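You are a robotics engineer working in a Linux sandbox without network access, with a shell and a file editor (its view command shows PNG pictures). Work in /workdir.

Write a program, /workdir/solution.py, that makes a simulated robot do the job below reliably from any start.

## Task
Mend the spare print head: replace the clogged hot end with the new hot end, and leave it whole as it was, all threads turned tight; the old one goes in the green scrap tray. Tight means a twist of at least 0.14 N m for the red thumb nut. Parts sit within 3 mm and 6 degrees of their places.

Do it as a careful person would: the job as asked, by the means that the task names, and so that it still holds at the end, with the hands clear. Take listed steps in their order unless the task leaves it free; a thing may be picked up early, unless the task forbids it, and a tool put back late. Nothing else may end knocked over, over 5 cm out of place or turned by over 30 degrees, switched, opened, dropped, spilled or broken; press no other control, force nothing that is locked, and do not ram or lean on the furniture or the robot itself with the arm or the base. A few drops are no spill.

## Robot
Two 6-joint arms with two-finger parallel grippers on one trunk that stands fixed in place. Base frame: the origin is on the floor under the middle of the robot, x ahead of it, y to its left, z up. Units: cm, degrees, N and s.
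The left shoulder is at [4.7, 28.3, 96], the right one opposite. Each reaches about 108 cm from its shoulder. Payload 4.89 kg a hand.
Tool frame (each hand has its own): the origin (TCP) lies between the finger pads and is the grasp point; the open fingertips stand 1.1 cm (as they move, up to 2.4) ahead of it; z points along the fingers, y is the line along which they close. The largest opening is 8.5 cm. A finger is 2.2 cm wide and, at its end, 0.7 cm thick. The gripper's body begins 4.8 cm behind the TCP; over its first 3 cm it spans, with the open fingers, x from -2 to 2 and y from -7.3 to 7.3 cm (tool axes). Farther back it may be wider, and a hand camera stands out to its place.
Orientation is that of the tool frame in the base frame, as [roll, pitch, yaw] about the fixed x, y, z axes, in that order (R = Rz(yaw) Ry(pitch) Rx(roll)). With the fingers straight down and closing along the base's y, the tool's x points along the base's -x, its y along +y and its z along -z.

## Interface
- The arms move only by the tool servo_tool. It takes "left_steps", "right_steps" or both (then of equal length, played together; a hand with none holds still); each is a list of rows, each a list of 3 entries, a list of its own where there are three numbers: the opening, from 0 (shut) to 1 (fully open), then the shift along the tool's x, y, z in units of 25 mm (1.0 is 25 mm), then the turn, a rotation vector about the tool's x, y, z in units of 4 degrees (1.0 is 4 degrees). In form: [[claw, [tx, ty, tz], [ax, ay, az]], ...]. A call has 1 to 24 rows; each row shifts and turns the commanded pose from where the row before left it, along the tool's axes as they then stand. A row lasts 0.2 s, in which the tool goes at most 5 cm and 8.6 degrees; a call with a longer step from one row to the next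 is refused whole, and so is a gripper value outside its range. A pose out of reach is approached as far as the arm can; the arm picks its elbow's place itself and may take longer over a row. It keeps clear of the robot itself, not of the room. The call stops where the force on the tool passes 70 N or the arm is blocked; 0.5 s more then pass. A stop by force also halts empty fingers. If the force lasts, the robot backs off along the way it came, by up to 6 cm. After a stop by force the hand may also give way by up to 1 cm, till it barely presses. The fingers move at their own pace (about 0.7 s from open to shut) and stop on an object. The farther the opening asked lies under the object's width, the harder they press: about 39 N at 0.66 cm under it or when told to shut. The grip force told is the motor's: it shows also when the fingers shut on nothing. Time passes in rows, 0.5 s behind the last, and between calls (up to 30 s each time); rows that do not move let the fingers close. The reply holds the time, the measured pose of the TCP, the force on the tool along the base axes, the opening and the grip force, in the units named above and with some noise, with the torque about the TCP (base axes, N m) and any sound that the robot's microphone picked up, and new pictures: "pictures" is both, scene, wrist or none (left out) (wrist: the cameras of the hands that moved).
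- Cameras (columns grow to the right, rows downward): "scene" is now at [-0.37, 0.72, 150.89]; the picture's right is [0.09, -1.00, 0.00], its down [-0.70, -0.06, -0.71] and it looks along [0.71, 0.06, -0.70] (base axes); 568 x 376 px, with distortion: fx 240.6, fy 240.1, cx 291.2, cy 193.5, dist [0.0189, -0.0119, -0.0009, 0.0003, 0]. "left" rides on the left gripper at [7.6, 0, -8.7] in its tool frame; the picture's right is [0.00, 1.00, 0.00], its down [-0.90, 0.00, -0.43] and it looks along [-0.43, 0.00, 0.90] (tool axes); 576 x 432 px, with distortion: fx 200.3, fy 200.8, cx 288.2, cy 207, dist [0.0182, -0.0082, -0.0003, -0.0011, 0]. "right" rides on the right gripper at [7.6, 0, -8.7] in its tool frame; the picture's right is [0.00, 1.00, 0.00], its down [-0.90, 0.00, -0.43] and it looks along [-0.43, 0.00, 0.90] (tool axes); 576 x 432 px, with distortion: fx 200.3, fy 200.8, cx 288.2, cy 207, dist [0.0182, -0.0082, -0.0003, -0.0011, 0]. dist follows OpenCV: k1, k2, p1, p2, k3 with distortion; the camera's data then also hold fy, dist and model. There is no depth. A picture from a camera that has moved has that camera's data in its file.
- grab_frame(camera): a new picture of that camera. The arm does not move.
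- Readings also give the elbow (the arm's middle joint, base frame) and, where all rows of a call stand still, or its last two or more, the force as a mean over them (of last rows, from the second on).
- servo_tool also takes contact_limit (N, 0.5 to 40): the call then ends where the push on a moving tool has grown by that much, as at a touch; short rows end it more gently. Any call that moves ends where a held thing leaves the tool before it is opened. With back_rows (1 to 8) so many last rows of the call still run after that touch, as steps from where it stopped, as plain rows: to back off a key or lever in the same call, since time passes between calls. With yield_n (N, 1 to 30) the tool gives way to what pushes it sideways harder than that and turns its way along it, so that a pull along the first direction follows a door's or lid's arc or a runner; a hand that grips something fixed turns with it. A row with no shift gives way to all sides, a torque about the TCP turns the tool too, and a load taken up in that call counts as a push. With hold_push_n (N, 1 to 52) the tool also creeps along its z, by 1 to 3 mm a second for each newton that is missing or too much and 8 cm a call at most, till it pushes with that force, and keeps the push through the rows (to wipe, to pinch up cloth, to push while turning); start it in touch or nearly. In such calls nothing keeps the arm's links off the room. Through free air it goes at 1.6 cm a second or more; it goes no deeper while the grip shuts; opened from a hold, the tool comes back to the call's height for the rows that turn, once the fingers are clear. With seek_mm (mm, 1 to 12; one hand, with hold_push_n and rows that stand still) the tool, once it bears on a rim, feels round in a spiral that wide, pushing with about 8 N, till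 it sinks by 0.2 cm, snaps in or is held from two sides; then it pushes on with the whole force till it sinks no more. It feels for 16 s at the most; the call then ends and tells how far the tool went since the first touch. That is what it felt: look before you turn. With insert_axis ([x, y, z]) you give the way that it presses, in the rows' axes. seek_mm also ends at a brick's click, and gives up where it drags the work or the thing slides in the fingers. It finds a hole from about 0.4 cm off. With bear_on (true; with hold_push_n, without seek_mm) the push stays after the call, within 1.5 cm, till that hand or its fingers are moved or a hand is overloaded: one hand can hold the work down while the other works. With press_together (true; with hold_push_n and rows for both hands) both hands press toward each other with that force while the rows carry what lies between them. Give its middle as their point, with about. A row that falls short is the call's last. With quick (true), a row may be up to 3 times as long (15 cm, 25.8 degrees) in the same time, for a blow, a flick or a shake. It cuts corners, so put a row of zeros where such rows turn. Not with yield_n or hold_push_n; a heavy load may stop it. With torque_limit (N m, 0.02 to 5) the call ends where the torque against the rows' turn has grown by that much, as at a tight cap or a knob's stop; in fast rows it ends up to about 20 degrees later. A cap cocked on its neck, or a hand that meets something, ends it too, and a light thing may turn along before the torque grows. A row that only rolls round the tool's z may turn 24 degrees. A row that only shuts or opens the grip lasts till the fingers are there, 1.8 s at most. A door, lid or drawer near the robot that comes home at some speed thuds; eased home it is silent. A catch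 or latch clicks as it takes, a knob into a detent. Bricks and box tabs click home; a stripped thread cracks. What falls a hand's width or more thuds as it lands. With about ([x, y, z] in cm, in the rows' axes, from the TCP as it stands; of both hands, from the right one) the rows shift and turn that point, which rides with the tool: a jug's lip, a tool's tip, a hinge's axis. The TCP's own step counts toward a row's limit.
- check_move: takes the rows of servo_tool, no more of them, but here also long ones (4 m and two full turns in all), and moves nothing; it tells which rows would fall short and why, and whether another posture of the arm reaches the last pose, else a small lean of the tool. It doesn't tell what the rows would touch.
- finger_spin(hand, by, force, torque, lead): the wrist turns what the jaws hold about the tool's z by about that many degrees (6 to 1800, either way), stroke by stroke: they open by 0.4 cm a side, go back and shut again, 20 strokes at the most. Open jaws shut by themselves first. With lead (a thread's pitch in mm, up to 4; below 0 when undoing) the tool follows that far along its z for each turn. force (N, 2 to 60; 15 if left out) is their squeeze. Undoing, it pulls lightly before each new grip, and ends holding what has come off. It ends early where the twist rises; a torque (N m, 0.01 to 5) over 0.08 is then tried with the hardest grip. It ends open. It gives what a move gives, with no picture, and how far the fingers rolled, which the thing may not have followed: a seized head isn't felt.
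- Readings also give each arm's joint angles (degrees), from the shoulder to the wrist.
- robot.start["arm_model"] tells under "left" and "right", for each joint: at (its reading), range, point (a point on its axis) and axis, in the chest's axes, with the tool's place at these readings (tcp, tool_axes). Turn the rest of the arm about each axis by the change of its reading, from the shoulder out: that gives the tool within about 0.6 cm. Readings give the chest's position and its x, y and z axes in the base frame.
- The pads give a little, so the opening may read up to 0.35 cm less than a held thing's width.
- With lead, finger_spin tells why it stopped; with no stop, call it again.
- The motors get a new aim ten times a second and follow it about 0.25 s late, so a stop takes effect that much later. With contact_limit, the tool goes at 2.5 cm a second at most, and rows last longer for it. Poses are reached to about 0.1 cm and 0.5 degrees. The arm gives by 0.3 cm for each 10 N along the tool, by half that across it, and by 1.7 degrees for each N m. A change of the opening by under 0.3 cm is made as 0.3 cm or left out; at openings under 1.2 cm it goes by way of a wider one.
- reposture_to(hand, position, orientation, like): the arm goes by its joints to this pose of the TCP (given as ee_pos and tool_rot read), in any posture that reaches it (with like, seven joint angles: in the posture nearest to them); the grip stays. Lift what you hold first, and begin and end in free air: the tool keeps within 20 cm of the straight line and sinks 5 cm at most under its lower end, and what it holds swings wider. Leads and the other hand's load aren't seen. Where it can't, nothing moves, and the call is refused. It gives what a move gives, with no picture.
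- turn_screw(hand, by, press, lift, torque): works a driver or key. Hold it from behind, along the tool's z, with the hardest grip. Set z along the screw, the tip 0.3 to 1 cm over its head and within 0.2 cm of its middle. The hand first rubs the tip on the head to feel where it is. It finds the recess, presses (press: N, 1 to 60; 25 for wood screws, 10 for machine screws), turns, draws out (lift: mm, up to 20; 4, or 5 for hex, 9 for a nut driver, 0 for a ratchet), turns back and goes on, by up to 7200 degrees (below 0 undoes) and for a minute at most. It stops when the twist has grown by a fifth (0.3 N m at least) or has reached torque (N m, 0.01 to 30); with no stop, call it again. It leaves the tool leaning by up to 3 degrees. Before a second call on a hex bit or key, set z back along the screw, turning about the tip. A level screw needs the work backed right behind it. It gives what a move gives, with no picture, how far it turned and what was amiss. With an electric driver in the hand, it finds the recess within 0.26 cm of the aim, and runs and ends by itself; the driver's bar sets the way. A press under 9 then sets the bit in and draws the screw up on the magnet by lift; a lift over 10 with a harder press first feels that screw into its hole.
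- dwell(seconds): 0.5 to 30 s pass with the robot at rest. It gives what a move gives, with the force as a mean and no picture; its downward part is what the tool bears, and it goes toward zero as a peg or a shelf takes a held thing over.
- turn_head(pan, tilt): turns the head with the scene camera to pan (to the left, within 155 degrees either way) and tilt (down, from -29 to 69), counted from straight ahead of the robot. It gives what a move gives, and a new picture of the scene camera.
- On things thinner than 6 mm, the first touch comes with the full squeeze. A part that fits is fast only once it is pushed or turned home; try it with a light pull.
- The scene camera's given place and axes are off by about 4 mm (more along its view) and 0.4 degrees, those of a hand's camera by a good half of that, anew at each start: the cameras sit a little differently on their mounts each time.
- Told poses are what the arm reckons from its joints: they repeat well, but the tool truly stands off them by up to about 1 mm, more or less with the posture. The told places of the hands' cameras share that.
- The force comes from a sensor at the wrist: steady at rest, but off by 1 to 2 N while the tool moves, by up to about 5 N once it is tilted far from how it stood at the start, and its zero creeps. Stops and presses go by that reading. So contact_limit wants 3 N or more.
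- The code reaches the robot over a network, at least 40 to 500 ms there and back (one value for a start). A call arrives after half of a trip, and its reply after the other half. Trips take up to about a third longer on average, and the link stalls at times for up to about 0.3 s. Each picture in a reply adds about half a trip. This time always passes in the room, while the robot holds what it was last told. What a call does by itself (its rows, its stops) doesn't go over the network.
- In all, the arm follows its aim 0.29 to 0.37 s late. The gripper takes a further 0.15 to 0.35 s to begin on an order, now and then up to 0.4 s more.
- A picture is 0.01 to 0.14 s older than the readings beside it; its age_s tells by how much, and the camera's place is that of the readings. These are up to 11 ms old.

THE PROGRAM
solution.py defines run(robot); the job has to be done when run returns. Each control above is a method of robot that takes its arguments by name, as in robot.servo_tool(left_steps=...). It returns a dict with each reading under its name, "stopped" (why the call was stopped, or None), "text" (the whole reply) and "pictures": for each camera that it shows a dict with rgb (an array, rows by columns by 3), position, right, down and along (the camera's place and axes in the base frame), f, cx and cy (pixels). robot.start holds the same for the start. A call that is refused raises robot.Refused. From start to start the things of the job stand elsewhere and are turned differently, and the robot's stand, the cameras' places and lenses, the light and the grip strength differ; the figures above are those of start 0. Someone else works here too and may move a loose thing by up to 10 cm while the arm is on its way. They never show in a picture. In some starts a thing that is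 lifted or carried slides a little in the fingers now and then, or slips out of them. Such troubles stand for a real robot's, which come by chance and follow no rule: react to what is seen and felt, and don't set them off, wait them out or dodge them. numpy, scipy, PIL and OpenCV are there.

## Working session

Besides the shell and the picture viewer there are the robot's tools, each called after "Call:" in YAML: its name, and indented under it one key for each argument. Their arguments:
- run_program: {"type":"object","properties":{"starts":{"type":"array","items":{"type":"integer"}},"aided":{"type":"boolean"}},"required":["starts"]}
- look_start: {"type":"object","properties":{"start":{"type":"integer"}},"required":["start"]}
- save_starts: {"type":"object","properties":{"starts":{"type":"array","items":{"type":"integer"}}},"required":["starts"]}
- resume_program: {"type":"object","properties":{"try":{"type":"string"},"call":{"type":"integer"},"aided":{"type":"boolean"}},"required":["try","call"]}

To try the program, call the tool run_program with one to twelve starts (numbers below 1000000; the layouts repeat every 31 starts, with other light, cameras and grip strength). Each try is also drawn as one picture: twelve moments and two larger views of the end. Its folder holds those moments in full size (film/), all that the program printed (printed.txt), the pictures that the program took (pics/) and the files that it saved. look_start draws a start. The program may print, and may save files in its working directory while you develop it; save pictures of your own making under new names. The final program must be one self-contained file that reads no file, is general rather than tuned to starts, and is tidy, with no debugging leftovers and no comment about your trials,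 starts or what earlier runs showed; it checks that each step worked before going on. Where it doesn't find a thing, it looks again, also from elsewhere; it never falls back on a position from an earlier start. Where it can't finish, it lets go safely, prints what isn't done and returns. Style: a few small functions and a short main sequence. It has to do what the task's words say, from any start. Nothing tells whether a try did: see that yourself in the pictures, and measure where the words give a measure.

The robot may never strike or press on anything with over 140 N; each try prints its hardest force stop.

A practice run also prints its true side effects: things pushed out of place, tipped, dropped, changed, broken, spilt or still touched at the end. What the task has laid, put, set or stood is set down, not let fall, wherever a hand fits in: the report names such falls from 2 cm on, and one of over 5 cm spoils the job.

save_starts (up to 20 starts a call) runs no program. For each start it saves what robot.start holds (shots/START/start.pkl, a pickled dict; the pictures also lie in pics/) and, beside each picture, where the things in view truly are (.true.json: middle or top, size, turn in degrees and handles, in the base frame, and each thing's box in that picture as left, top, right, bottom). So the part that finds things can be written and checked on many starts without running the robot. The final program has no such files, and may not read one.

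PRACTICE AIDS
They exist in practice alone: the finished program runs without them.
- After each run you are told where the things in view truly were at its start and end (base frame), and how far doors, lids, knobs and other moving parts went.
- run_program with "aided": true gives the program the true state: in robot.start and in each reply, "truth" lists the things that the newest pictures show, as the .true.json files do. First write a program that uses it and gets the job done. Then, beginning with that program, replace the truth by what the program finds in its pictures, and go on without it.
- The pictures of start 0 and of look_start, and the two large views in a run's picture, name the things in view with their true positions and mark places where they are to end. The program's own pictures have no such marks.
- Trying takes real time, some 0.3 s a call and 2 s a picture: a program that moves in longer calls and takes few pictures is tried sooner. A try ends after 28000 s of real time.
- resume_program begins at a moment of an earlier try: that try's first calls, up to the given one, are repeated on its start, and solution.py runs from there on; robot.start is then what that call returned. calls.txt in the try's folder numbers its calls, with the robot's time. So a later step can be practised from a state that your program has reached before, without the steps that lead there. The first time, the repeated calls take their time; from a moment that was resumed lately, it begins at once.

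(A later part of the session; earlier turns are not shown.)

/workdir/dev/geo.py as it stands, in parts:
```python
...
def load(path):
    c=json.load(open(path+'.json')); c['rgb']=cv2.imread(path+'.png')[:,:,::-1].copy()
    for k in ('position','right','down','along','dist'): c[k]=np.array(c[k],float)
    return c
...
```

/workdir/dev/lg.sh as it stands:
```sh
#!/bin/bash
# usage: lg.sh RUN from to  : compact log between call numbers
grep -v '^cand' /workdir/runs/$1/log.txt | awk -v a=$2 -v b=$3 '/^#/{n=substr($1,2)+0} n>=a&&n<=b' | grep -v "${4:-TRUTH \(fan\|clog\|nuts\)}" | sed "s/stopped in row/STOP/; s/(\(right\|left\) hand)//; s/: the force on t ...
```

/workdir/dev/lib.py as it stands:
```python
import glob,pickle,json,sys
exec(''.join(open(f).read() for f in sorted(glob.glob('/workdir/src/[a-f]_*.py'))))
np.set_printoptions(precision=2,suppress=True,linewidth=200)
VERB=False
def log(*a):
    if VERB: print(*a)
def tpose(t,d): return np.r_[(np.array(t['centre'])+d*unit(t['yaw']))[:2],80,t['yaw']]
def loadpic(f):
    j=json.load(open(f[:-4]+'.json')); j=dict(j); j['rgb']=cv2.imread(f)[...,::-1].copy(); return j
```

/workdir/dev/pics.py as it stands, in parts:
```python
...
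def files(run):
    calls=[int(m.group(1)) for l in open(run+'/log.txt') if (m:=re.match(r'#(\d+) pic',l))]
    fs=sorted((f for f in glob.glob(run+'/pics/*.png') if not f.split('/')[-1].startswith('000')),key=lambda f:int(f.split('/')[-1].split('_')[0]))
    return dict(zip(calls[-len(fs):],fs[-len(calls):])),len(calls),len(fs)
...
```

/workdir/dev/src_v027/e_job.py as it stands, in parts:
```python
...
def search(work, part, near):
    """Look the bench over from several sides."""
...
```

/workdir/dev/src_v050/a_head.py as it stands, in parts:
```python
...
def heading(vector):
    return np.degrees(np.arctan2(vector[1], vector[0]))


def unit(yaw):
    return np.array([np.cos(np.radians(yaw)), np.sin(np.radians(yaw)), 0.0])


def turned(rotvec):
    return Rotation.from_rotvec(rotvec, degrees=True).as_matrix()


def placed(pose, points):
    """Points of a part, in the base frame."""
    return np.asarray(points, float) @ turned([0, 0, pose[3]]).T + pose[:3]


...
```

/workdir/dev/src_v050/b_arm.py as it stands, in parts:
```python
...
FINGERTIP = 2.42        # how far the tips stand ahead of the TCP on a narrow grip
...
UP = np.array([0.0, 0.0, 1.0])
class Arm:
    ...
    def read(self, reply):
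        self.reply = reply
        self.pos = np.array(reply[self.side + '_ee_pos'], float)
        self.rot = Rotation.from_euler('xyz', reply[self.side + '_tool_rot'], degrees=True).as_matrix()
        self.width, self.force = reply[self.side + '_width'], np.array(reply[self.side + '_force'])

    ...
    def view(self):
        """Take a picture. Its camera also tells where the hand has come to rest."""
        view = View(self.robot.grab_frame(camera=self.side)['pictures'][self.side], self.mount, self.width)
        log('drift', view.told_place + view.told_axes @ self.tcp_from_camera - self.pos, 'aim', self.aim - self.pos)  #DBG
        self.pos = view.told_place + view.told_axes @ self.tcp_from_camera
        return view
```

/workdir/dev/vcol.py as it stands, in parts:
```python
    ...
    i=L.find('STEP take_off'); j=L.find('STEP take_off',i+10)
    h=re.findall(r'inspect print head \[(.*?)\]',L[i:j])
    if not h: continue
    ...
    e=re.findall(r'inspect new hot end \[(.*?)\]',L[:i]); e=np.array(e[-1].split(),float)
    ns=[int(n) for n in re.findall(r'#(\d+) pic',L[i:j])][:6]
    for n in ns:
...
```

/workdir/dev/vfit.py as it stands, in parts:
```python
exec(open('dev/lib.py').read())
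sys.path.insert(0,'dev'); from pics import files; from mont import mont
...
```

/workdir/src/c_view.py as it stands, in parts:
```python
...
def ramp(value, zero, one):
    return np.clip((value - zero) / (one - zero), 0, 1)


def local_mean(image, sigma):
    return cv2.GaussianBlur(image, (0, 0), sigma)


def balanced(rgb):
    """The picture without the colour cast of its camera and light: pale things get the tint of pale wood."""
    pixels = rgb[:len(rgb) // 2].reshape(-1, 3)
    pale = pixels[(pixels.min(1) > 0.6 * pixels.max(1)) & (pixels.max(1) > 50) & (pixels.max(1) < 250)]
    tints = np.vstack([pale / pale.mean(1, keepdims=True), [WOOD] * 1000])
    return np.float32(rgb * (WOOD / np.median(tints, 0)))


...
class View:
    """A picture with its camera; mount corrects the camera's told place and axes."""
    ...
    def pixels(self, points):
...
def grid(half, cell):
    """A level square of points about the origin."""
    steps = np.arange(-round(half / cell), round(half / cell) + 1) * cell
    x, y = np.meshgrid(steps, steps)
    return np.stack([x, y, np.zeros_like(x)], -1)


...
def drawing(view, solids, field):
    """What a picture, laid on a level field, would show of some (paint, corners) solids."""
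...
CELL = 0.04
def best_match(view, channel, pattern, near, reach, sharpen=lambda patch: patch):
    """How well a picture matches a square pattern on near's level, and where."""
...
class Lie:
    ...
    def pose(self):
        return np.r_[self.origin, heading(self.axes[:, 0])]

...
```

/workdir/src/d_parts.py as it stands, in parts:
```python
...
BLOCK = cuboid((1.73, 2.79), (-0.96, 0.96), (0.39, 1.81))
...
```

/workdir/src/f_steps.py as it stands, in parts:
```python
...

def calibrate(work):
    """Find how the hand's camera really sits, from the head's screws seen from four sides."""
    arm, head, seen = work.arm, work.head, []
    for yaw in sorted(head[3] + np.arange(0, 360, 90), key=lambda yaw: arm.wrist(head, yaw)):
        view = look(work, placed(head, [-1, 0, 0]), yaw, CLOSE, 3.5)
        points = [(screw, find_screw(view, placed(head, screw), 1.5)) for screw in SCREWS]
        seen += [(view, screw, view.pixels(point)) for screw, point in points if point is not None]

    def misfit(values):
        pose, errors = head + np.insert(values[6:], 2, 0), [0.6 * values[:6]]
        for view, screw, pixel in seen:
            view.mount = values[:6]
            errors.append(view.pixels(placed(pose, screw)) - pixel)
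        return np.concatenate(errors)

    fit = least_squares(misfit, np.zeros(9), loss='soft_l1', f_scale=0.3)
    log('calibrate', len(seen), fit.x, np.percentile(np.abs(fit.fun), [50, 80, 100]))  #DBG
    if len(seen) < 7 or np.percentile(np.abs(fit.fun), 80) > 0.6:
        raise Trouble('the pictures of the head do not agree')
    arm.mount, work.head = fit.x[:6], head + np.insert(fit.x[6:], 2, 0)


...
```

View /tmp/m.png

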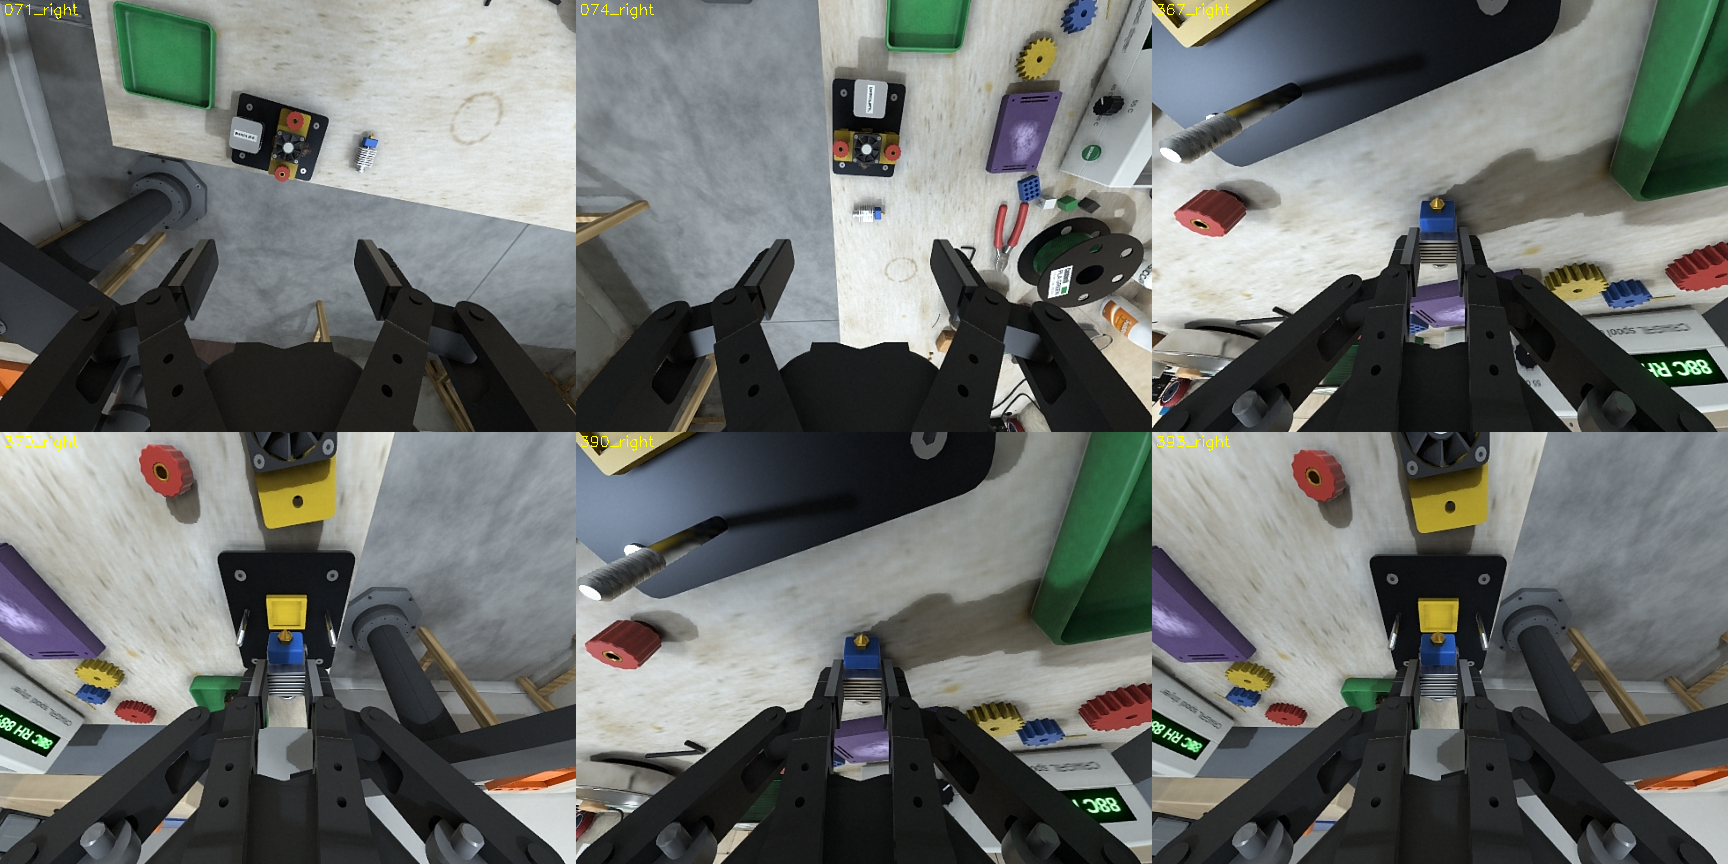

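```bash
cd /workdir && python - <<'EOF'
import sys,cv2,numpy as np
sys.path.insert(0,'dev'); from pics import files
m,_,_=files('runs/051_start104')
ims=[]
for a in ((320,342,390),(323,345,393)):
    ims.append(np.hstack([cv2.resize(cv2.imread(m[n])[180:290,240:335],None,fx=4,fy=4,interpolation=cv2.INTER_CUBIC) for n in a]))
im=np.vstack(ims)
for y in range(0,im.shape[0],40): im[y,::6]=(0,0,255)
cv2.imwrite('/tmp/m.png',im)
EOF
grep -h "grip_error new" runs/05[01]*/log.txt | sed 's/grip_error new hot end//' | tr -s ' ' | tr '\n' ';' | cut -c1-1800
```

```text
 [-0.03 -0.13 -0. ] [0.61]; [ 0.05 -0. 0. ] [0.59]; [-0.02 0.06 0. ] [0.73]; [ 0.03 -0.03 0. ] [0.62]; [ 0.23 -0.06 0. ] [0.74]; [ 0.14 -0.01 0. ] [0.59]; [0.04 0.02 0. ] [0.59]; [-0.02 -0.01 -0. ] [0.7]; [0.03 0.02 0. ] [0.58]; [ 0.18 -0.03 -0. ] [0.72]; [ 0.03 -0.02 0. ] [0.61]; [ 0.1 -0.02 0. ] [0.67]; [0.06 0. 0. ] [0.65]; [ 0.15 -0.04 -0. ] [0.62]; [ 0.13 -0.04 0. ] [0.55]; [-0.03 -0.09 0. ] [0.63]; [ 0.07 -0.02 -0. ] [0.55]; [-0.04 -0.03 -0. ] [0.73]; [ 0.03 -0. 0. ] [0.58]; [ 0.23 -0.02 0. ] [0.59]; [ 0.03 -0.01 -0. ] [0.59]; [-0.21 0.03 0. ] [0.71]; [ 0.03 -0.02 0. ] [0.6]; [ 0.18 -0.02 0. ] [0.44]; [ 0.21 -0.01 -0. ] [0.47]; [ 0.21 -0.02 0. ] [0.44]; [0.16 0.01 0. ] [0.49]; [ 0.1 -0.09 -0. ] [0.68]; [0.07 0.02 0. ] [0.65]; [-0.07 0.03 -0. ] [0.56]; [ 0.24 -0.03 0. ] [0.44]; [-0.1 0.02 0. ] [0.52]; [ 0.36 -0.02 -0. ] [0.5]; [ 0.05 0.01 -0. ] [0.56]; [ 0.41 -0.02 0. ] [0.41]; [0. 0.03 0. ] [0.56]; [0.19 0.02 0. ] [0.57]; [0.21 0.04 0. ] [0.58]; [ 0.06 -0.02 0. ] [0.48]; [ 0.12 -0.02 0. ] [0.72]; [ 0.06 -0.01 0. ] [0.64]; [ 0.04 -0.09 -0. ] [0.45]; [-0.02 0.04 -0. ] [0.58]; [ 0.1 0.03 -0. ] [0.6]; [-0. -0.02 0. ] [0.6]; [-0.03 0.02 0. ] [0.6]; [ 0.05 -0. 0. ] [0.58]; [0.01 0.02 0. ] [0.6]; [ 0.05 -0.02 0. ] [0.58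]; [ 0. 0. -0.] [0.65]; [ 0.06 -0.04 0. ] [0.56]; [ 0.04 -0.04 0. ] [0.62]; [0.03 0.02 0. ] [0.63]; [ 0.06 -0.01 -0. ] [0.75]; [0.01 0.01 0. ] [0.74];
```

View /tmp/m.png

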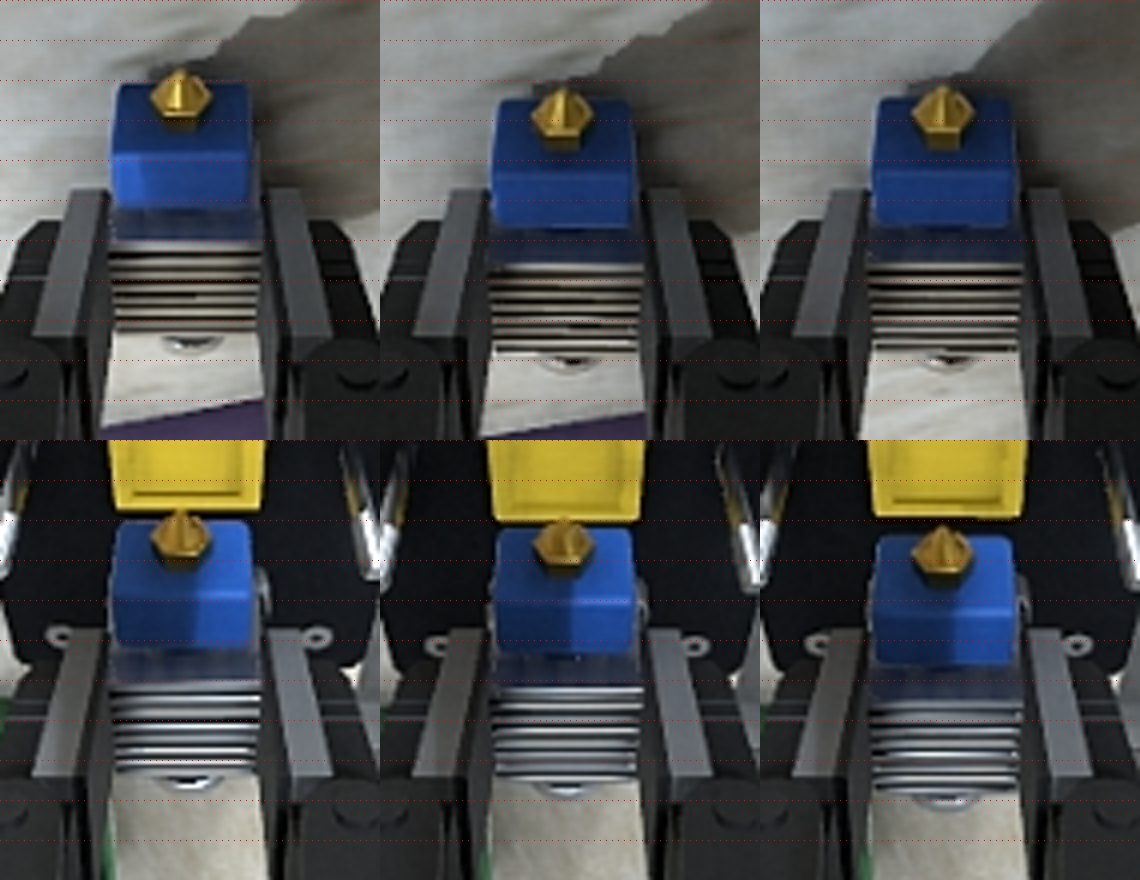

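```bash
cd /workdir && cat > /tmp/t2.py <<'EOF'
exec(open('dev/lib.py').read())
import re
sys.path.insert(0,'dev'); from pics import files
S=[]
for run in sorted(glob.glob('runs/03[578]*')+glob.glob('runs/05*')):
    if not glob.glob(run+'/log.txt'): continue
    m,_,_=files(run); L=open(run+'/log.txt').read().split('\n')
    cal=[l for l in L if l.startswith('calibrate')]
    if not cal: continue
    mount=np.array(re.search(r'\[(.*?)\]',cal[0])[1].split(),float)[:6]
    first=None; tr=None
    for l in L:
        if (k:=re.match(r'#(\d+) t.*?(\[.*?\]) (\[.*?\]) j6',l)): pos,rot=np.array(eval(k[2])),np.array(eval(k[3]))
        if (k:=re.match(r'#(\d+) pic',l)): n=int(k[1])
        if (k:=re.match(r'inspect print head \[(.*?)\]',l)): level=float(k[1].split()[2])
        if 'TRUTH new hot end' in l: tr=eval(l.split('->')[-1].replace('TRUTH new hot end','').strip())
        if l.startswith('grip new'): first=None
        if l.startswith('grip_error new') and n in m:
            R=Rotation.from_euler('xyz',rot,degrees=True).as_matrix(); yaw=heading(R[:,0]+np.cross(UP,R[:,1]))
            pic=loadpic(m[n]); tcp=pos
            if first is None: first=(np.r_[(tcp+FINGERTIP*R[:,2])[:2],level]-tcp)@R; k=0
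            else: k=1
            S.append(dict(run=run[5:],n=n,k=k,pic=pic,mount=mount,ideal=np.r_[tcp+R@first,yaw],tr=tr,pitch=np.degrees(np.arcsin(R[:,2]@unit(yaw)))))
pickle.dump(S,open('/tmp/S.pkl','wb')); print(len(S),sum(s['tr'] is not None for s in S))
EOF
python /tmp/t2.py; cat > /tmp/t3.py <<'EOF'
exec(open('dev/lib.py').read())
S=pickle.load(open('/tmp/S.pkl','rb'))
for s in S: s['v']=View(s['pic'],s['mount'],2.4)
def make(fn,lo=0.8,hi=3.8):
    def fit(view,pose,reach):
        view.maps['t']=np.float32(fn(view,pose))
        corners = placed(pose, BLOCK); middle = corners.mean(0)
        pattern = drawing(view, [((1,), corners)], grid(2.32, CELL) + middle)
        score, point = best_match(view, 't', local_mean(pattern, 1.3), middle, reach, lambda im: local_mean(im, lo) - (local_mean(im, hi) if hi else 0))
        return np.r_[pose[:3] + point - middle, pose[3]],score
    return fit
def chroma(v): 
    rgb=balanced(v.rgb); return (rgb[...,2]-rgb[...,:2].mean(2))/(rgb.sum(2)+12)
def soft(v,c):
    rgb=balanced(v.rgb); return (rgb[...,2]-rgb[...,:2].mean(2))/(rgb[...,2]+c)
V={'now':make(lambda v,p:v.maps['blueness']),
 'clip40':make(lambda v,p:np.clip(v.maps['blueness'],0,40)),
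 'chroma':make(lambda v,p:chroma(v)),
 'chroma_cl':make(lambda v,p:ramp(chroma(v),0.08,0.3)),
 'chroma_w':make(lambda v,p:ramp(chroma(v),0.08,0.3),0.8,8),
 'soft60':make(lambda v,p:soft(v,60)),
 'soft60c':make(lambda v,p:ramp(soft(v,60),0.1,0.35)),
 'soft60cw':make(lambda v,p:ramp(soft(v,60),0.1,0.35),0.8,8),
 'blue':make(lambda v,p:v.maps['blue']),
 'blue_w':make(lambda v,p:v.maps['blue'],0.8,8),
}
def ev(name,f):
    E=[];T=[];sc=[]
    for s in S:
        p,score=f(s['v'],s['ideal'],0.9); R=turned([0,0,s['ideal'][3]]); s['e']=(p-s['ideal'])[:3]@R; sc.append(score); s['p']=p
        if s['tr'] and s['k']==0: T.append(((p[:3]-s['tr'][0])@R)[:2])
    D=np.array([(b['e']-a['e'])[:2] for a,b in zip(S,S[1:]) if b['k']==1 and a['k']==0 and a['run']==b['run']]); T=np.array(T)
    print('%-10s'%name,'score',np.percentile(sc,[0,10,50]),'dx med',np.median(D[:,0]).round(2),'|dx|',np.percentile(abs(D[:,0]),[50,75,90]),'n>.12',(abs(D[:,0])>.12).sum(),'/',len(D),'|dy|',np.percentile(abs(D[:,1]),[50,90]),'truth',T.mean(0),T.std(0),'104:',np.array([(b['e']-a['e'])[0] for a,b in zip(S,S[1:]) if b['k']==1 and a['run']=='051_start104']))
if __name__=='__main__':
    for k,f in V.items(): ev(k,f)
EOF
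python /tmp/t3.py
```

```text
Traceback (most recent call last):
  File "/tmp/t2.py", line 13, in <module>
    if (k:=re.match(r'#(\d+) t.*?(\[.*?\]) (\[.*?\]) j6',l)): pos,rot=np.array(eval(k[2])),np.array(eval(k[3]))
                                                                               ~~~~^^^^^^
  File "<string>", line 1
    [-0.10105629718294634, 0.0017363935218039153, 0.9948791935392003]} [84.25, -9.82, 85.03]
                                                                     ^
SyntaxError: unmatched '}'
Traceback (most recent call last):
  File "/tmp/t3.py", line 2, in <module>
    S=pickle.load(open('/tmp/S.pkl','rb'))
                  ~~~~^^^^^^^^^^^^^^^^^^^
FileNotFoundError: [Errno 2] No such file or directory: '/tmp/S.pkl'
```

```bash
cd /workdir && sed -i 's/t\.\*?(\\\[\.\*?\\\]) (\\\[\.\*?\\\]) j6/t.*(\\[[^]]*\\]) (\\[[^]]*\\]) j6/' /tmp/t2.py && grep -n "j6" /tmp/t2.py | cut -c1-90 && python /tmp/t2.py && python /tmp/t3.py
```

```text
13:        if (k:=re.match(r'#(\d+) t.*(\[[^]]*\]) (\[[^]]*\]) j6',l)): pos,rot=np.array(e
122 67
now        score [0.42 0.49 0.61] dx med 0.05 |dx| [0.05 0.13 0.25] n>.12 17 / 59 |dy| [0.04 0.16] truth [-0.6   0.01] [0.07 0.07] 104: [ 0.19  0.31  0.42 -0.04]
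clip40     score [0.38 0.53 0.63] dx med 0.0 |dx| [0.05 0.12 0.2 ] n>.12 13 / 59 |dy| [0.05 0.18] truth [-0.63  0.01] [0.07 0.07] 104: [ 0.07  0.26  0.11 -0.04]
chroma     score [0.33 0.38 0.48] dx med 0.06 |dx| [0.06 0.14 0.2 ] n>.12 16 / 59 |dy| [0.04 0.16] truth [-0.63 -0.  ] [0.08 0.07] 104: [ 0.05  0.19  0.21 -0.06]
chroma_cl  score [0.35 0.57 0.66] dx med -0.02 |dx| [0.06 0.12 0.19] n>.12 16 / 59 |dy| [0.06 0.2 ] truth [-0.66  0.  ] [0.14 0.07] 104: [-0.09  0.18 -0.02 -0.07]
chroma_w   score [0.51 0.69 0.77] dx med 0.0 |dx| [0.06 0.1  0.21] n>.12 10 / 59 |dy| [0.06 0.2 ] truth [-0.69  0.  ] [0.12 0.07] 104: [-0.07  0.21  0.01 -0.07]
soft60     score [0.32 0.38 0.46] dx med 0.12 |dx| [0.12 0.18 0.24] n>.12 28 / 59 |dy| [0.04 0.15] truth [-0.62  0.  ] [0.07 0.07] 104: [0.15 0.26 0.41 0.03]
soft60c    score [0.46 0.65 0.71] dx med -0.0 |dx| [0.05 0.11 0.18] n>.12 13 / 59 |dy| [0.05 0.19] truth [-0.63  0.  ] [0.07 0.07] 104: [-0.03  0.22  0.03 -0.05]
soft60cw   score [0.59 0.71 0.79] dx med -0.0 |dx| [0.04 0.1  0.18] n>.12 13 / 59 |dy| [0.05 0.18] truth [-0.65  0.  ] [0.07 0.07] 104: [-0.03  0.25  0.04 -0.05]
blue       score [0.27 0.45 0.59] dx med -0.02 |dx| [0.06 0.13 0.19] n>.12 18 / 59 |dy| [0.06 0.2 ] truth [-0.66  0.  ] [0.07 0.07] 104: [ 0.12  0.14  0.18 -0.05]
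blue_w     score [0.4  0.6  0.75] dx med -0.01 |dx| [0.06 0.1  0.2 ] n>.12 12 / 59 |dy| [0.06 0.2 ] truth [-0.69  0.  ] [0.08 0.07] 104: [-0.07  0.16  0.11 -0.07]
```

```bash
cd /workdir && cat > /tmp/t4.py <<'EOF'
exec(open('/tmp/t3.py').read().split("if __name__")[0])
for a,b in zip(S,S[1:]):
    if b['k']==1 and a['k']==0:
        loc=(a['ideal'][:3]-a['v'].told_place)@a['v'].told_axes
        b['ideal'][:3]=b['v'].told_place+b['v'].told_axes@loc
V['s60_.15_.4']=make(lambda v,p:ramp(soft(v,60),0.15,0.4),0.8,6)
V['s60_.05_.3']=make(lambda v,p:ramp(soft(v,60),0.05,0.3),0.8,6)
V['s60_.1_.35']=make(lambda v,p:ramp(soft(v,60),0.1,0.35),0.8,6)
V['s100_.08_.28']=make(lambda v,p:ramp(soft(v,100),0.08,0.28),0.8,6)
V['s150_.06_.22']=make(lambda v,p:ramp(soft(v,150),0.06,0.22),0.8,6)
for k in ('now','clip40','soft60c','soft60cw','s60_.15_.4','s60_.05_.3','s60_.1_.35','s100_.08_.28','s150_.06_.22'):
    ev(k,V[k])
    if k in('now','s60_.1_.35'): print([(a['run'],round(float((b['e']-a['e'])[0]),2)) for a,b in zip(S,S[1:]) if b['k']==1 and a['k']==0 and abs((b['e']-a['e'])[0])>0.1])
EOF
python /tmp/t4.py
```

```text
now        score [0.42 0.48 0.61] dx med 0.05 |dx| [0.05 0.09 0.18] n>.12 13 / 59 |dy| [0.01 0.03] truth [-0.6   0.01] [0.07 0.07] 104: [0.26 0.37 0.44 0.06]
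[('037_start15', 0.11), ('037_start15', 0.16), ('037_start18', 0.16), ('037_start9', 0.2), ('038_start16', 0.13), ('038_start27', 0.18), ('038_start27', 0.17), ('038_start4', 0.19), ('050_start66', 0.14), ('051_start100', 0.22), ('051_start100', 0.16), ('051_start104', 0.26), ('051_start104', 0.37), ('051_start104', 0.44)]
clip40     score [0.36 0.53 0.63] dx med 0.02 |dx| [0.03 0.09 0.17] n>.12 12 / 59 |dy| [0.02 0.05] truth [-0.63  0.01] [0.07 0.07] 104: [0.14 0.33 0.13 0.07]
soft60c    score [0.48 0.66 0.71] dx med 0.01 |dx| [0.03 0.07 0.14] n>.12 8 / 59 |dy| [0.02 0.05] truth [-0.63  0.  ] [0.07 0.07] 104: [0.06 0.28 0.06 0.06]
soft60cw   score [0.61 0.71 0.8 ] dx med 0.02 |dx| [0.03 0.06 0.14] n>.12 7 / 59 |dy| [0.02 0.05] truth [-0.65  0.  ] [0.07 0.07] 104: [0.06 0.32 0.06 0.06]
s60_.15_.4 score [0.57 0.64 0.78] dx med 0.01 |dx| [0.03 0.07 0.18] n>.12 8 / 59 |dy| [0.02 0.04] truth [-0.65  0.01] [0.15 0.07] 104: [0.05 0.31 0.05 0.05]
s60_.05_.3 score [0.48 0.66 0.72] dx med 0.01 |dx| [0.02 0.08 0.15] n>.12 9 / 59 |dy| [0.03 0.05] truth [-0.65  0.  ] [0.07 0.07] 104: [0.09 0.31 0.09 0.06]
s60_.1_.35 score [0.57 0.69 0.76] dx med 0.01 |dx| [0.03 0.06 0.13] n>.12 7 / 59 |dy| [0.02 0.05] truth [-0.64  0.  ] [0.07 0.07] 104: [0.06 0.31 0.06 0.06]
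[('037_start15', 0.1), ('037_start18', 0.18), ('037_start9', 0.2), ('038_start16', 0.12), ('038_start27', 0.18), ('038_start27', 0.19), ('038_start4', 0.16), ('050_start66', 0.11), ('051_start104', 0.31)]
s100_.08_.28 score [0.59 0.68 0.77] dx med 0.01 |dx| [0.03 0.07 0.12] n>.12 6 / 59 |dy| [0.02 0.05] truth [-0.63  0.  ] [0.07 0.07] 104: [0.07 0.31 0.06 0.06]
s150_.06_.22 score [0.59 0.68 0.77] dx med 0.01 |dx| [0.03 0.07 0.12] n>.12 6 / 59 |dy| [0.02 0.05] truth [-0.63  0.  ] [0.07 0.07] 104: [0.07 0.32 0.07 0.06]
```

```bash
cd /workdir && cat > /tmp/t5.py <<'EOF'
exec(open('/tmp/t4.py').read().split("for k in ('now'")[0])
ev('x',V['s100_.08_.28'])
P=[(a,b) for a,b in zip(S,S[1:]) if b['k']==1 and a['k']==0 and abs((b['e']-a['e'])[0])>0.11]
def crop(s):
    im=cv2.resize(s['pic']['rgb'][175:275,250:326],None,fx=3,fy=3,interpolation=cv2.INTER_CUBIC)[...,::-1].copy()
    h=cv2.convexHull(np.int32((s['v'].pixels(placed(s['p'],BLOCK))-[250,175]+.5)*3)); cv2.polylines(im,[h],True,(0,0,255),1); return im
print([(a['run'],round(float((b['e']-a['e'])[0]),2)) for a,b in P])
cv2.imwrite('/tmp/m.png',np.vstack([np.hstack([crop(p[i]) for p in P]) for i in (0,1)]))
EOF
python /tmp/t5.py
```

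```text
x          score [0.59 0.68 0.77] dx med 0.01 |dx| [0.03 0.07 0.12] n>.12 6 / 59 |dy| [0.02 0.05] truth [-0.63  0.  ] [0.07 0.07] 104: [0.07 0.31 0.06 0.06]
[('037_start18', 0.18), ('037_start9', 0.19), ('038_start16', 0.11), ('038_start27', 0.16), ('038_start27', 0.18), ('038_start4', 0.17), ('050_start66', 0.11), ('051_start104', 0.31)]
```

View /tmp/m.png

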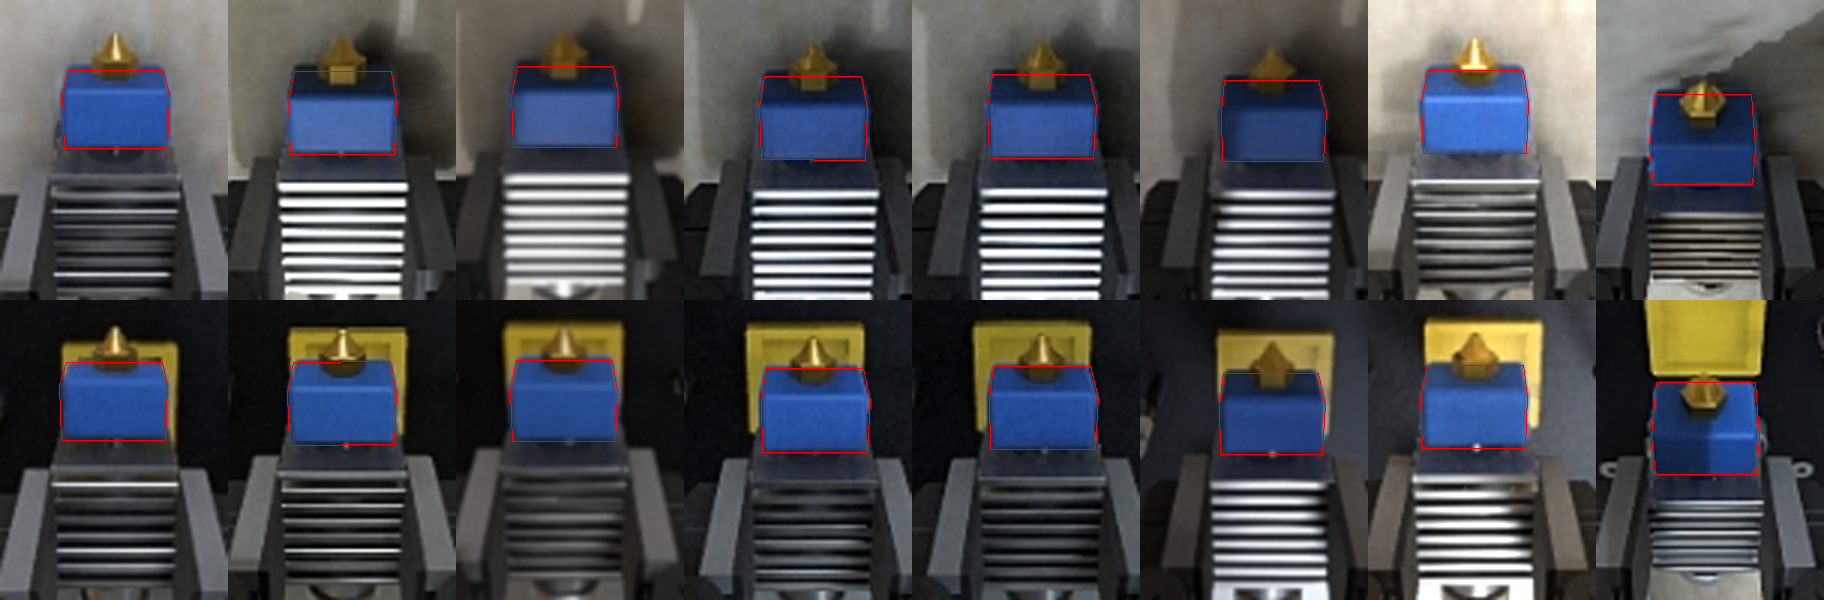

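```bash
cd /workdir && W=170 dev/lg.sh 051_start104 505 534 | grep -v "drift\|pic"; W=170 dev/lg.sh 051_start104 629 633 | grep -v "drift\|pic"
```

```text
hold 80.396 1 [97.77 -1.62 80.55] 208.171 0.0 2.4
#506 t1048.5 r n14  [96.81, -1.85, 90.78] [-175.1, 21.5, -150.8] j6 -12.2 w 4.59 F [-0.6, -0.3, 0.7] Mz 0.0  aim [ 0.09 -0.02 -0.01]
#507 t1053.8 r n22 cl3.5} [96.93, -1.75, 83.19] [-175.1, 21.5, -150.8] j6 -12.1 w 4.59 F [-0.7, 1.7, 0.7] Mz -0.09  aim [-0.03 -0.12  0.05]
#508 t1056.1 r n1  [96.94, -1.77, 83.21] [-175.1, 21.5, -150.8] j6 -12.1 w 2.19 F [-0.6, 1.8, 1.0] Mz -0.09  aim [-0.02 -0.04  0.  ]
#509 t1058.8 r n9 cl9.0} [96.96, -1.77, 84.1] [-175.1, 21.5, -150.8] j6 -12.1 w 2.19 F [0.1, 0.4, -0.1] Mz -0.01  aim [-0.02  0.    0.11]
#510 t1060.5 r n4  [96.97, -1.75, 90.61] [-175.1, 21.5, -150.8] j6 -12.1 w 2.19 F [-0.9, 1.1, 0.0] Mz -0.08  aim [-0.02 -0.02  0.04]
open place [103.97 -16.25  79.86] 87.565 85.673 -10.839
#511 t1063.7 r n19  [100.22, -10.0, 91.4] [-158.8, 0.4, -70.4] j6 -98.7 w 2.19 F [-0.5, -0.1, -0.6] Mz -0.02  ['right hand out of reach, approached as far as the arm can:
#512 t1067.6 r n15 cl3.5} [100.17, -10.03, 84.98] [-139.6, 14.5, -65.1] j6 -96.3 w 2.19 F [-0.1, 0.8, 0.2] Mz -0.1  aim [0.05 0.03 0.09]
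#513 t1070.8 r n17 cl3.5} [100.23, -10.01, 83.96] [-140.0, 14.4, -65.2] j6 -96.4 w 2.19 F [-0.8, 0.6, 1.6] Mz -0.13 STOP 12  force
lower True -0.11
#514 t1072.3 r n1  [100.23, -10.01, 84.01] [-139.6, 14.2, -65.1] j6 -96.4 w 3.48 F [0.0, 0.5, 2.8] Mz -0.09  aim [ 0.    0.   -0.05]
#515 t1074.0 r n4  [100.26, -10.02, 90.42] [-139.4, 14.2, -65.1] j6 -96.4 w 3.48 F [-0.1, 1.3, 1.2] Mz -0.17  aim [-0.03  0.01 -0.01]
#516 t1076.0 r n5  [92.85, -5.06, 91.3] [-168.5, -6.9, -44.2] j6 -121.6 w 8.52 F [0.3, 0.0, -0.2] Mz -0.02  aim [ 0.04 -0.02  0.06]
#518 t1077.8 r n2  [97.75, -8.0, 91.45] [-162.2, -11.4, -45.3] j6 -124.1 w 8.52 F [-0.9, 0.4, 1.0] Mz -0.03  aim [ 0.03  0.07 -0.09]
#520 t1080.6 r n7  [97.8, -7.95, 91.31] [179.6, 21.2, -168.6] j6 1.1 w 8.52 F [-0.1, 0.2, -0.4] Mz -0.01  aim [-0.02  0.02  0.05]
#522 t1083.5 r n7  [97.78, -7.94, 91.3] [162.8, -12.2, 67.9] j6 126.5 w 8.49 F [0.1, 0.2, -0.9] Mz -0.01  aim [0.   0.01 0.06]
fit new hot end [0.88 0.77] [102.46  -8.09  81.14] up [0.99 0.14 0.03] [ 20.72  13.91  21.7  210.89]
hold 82.759 6 [102.53  -8.62  80.54] 188.158 -22.0 6.2
#524 t1088.0 r n8  [101.43, -8.72, 90.74] [179.7, 27.0, -171.9] j6 3.5 w 7.8 F [-0.2, 0.4, 0.2] Mz -0.03  aim [ 0.02 -0.06 -0.04]
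#525 t1093.7 r n24 cl3.5} [101.47, -8.72, 82.71] [179.7, 27.0, -172.0] j6 3.5 w 7.8 F [-0.4, 0.0, 0.3] Mz -0.01  aim [-0.02 -0.06 -0.14]
#526 t1095.8 r n1  [101.5, -8.72, 82.81] [179.7, 27.2, -172.0] j6 3.5 w 5.79 F [0.6, 0.0, 2.8] Mz -0.01  aim [-0.03  0.   -0.1 ]
#527 t1098.7 r n10 cl9.0} [101.47, -8.74, 83.81] [179.7, 27.1, -172.0] j6 3.5 w 5.79 F [-0.4, 1.1, -0.5] Mz -0.09  aim [ 0.03  0.02 -0.  ]
#528 t1100.4 r n4  [101.53, -8.73, 90.14] [179.7, 27.1, -172.0] j6 3.5 w 5.79 F [-0.3, 1.1, -0.7] Mz -0.07  aim [-0.05  0.   -0.03]
open place [103.97 -16.25  79.86] 87.565 85.673 -10.839
#529 t1101.9 r n16  [101.45, -9.32, 90.16] [174.2, 24.1, -178.8] j6 8.8 w 5.79 F [0.1, 0.7, -0.3] Mz -0.04  ['right hand out of reach, approached as far as the arm can: r
#530 t1103.0 r n15 cl3.5} [101.39, -9.33, 89.99] [174.2, 23.6, -178.8] j6 8.8 w 5.79 F [-0.3, 0.0, 0.1] Mz -0.01  ['right hand out of reach, approached as far as the arm 
#531 t1108.7 r n24 cl3.5} [98.97, -10.26, 88.17] [174.0, 15.6, -178.5] j6 8.3 w 5.79 F [-0.5, 0.1, -0.5] Mz -0.03  aim [ 2.44  0.93 -1.05]
#532 t1114.4 r n24 cl3.5} [96.6, -11.16, 86.38] [173.2, 8.3, -178.3] j6 7.5 w 5.79 F [0.9, 0.1, -1.1] Mz 0.01  aim [ 3.16  1.01 -0.97]
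#533 t1119.0 r n20 cl3.5} [94.94, -11.76, 85.32] [172.8, 3.6, -178.1] j6 7.0 w 5.79 F [-0.8, 0.7, 1.0] Mz -0.04 STOP 19  force
lower True 2.473
TROUBLE the new hot end found nothing to stand on
STEP put_on new hot end
#534 t1120.1 r n6  [94.97, -11.76, 85.31] [172.7, 3.7, -178.1] j6 7.0 w 5.79 F [-0.4, 0.0, 0.0] Mz -0.01  ['right hand out of reach, approached as far as the arm can: row
#629 t1354.6 r n9 cl9.0} [105.19, -17.86, 84.3] [-168.0, 26.5, -148.6] j6 -22.4 w 2.19 F [-0.2, 0.9, -0.9] Mz -0.1  aim [-0.06 -0.01  0.  ]
#630 t1356.3 r n4  [105.12, -17.85, 90.77] [-168.0, 26.5, -148.6] j6 -22.4 w 2.19 F [-0.2, 0.7, -0.4] Mz -0.06  aim [ 0.04 -0.02 -0.01]
open place [106.07 -26.75  79.86] 87.565 92.414 -10.625
#631 t1359.2 r n18  [105.04, -22.31, 91.37] [-155.4, 6.6, -82.5] j6 -92.7 w 2.19 F [-0.5, 1.0, -1.1] Mz -0.11  ['right hand out of reach, approached as far as the arm can
#632 t1363.0 r n14 cl3.5} [105.08, -22.25, 85.07] [-137.8, 21.4, -75.5] j6 -89.1 w 2.19 F [0.4, 0.8, 0.4] Mz -0.08  aim [-0.04 -0.06  0.02]
#633 t1367.3 r n17 cl3.5} [105.1, -22.26, 83.18] [-137.9, 21.4, -75.5] j6 -89.1 w 2.19 F [-0.5, 1.5, 0.4] Mz -0.2  aim [-0.06 -0.05 -0.09]
lower False -0.91
TROUBLE the new hot end found nothing to stand on
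STEP put_on new hot end
```

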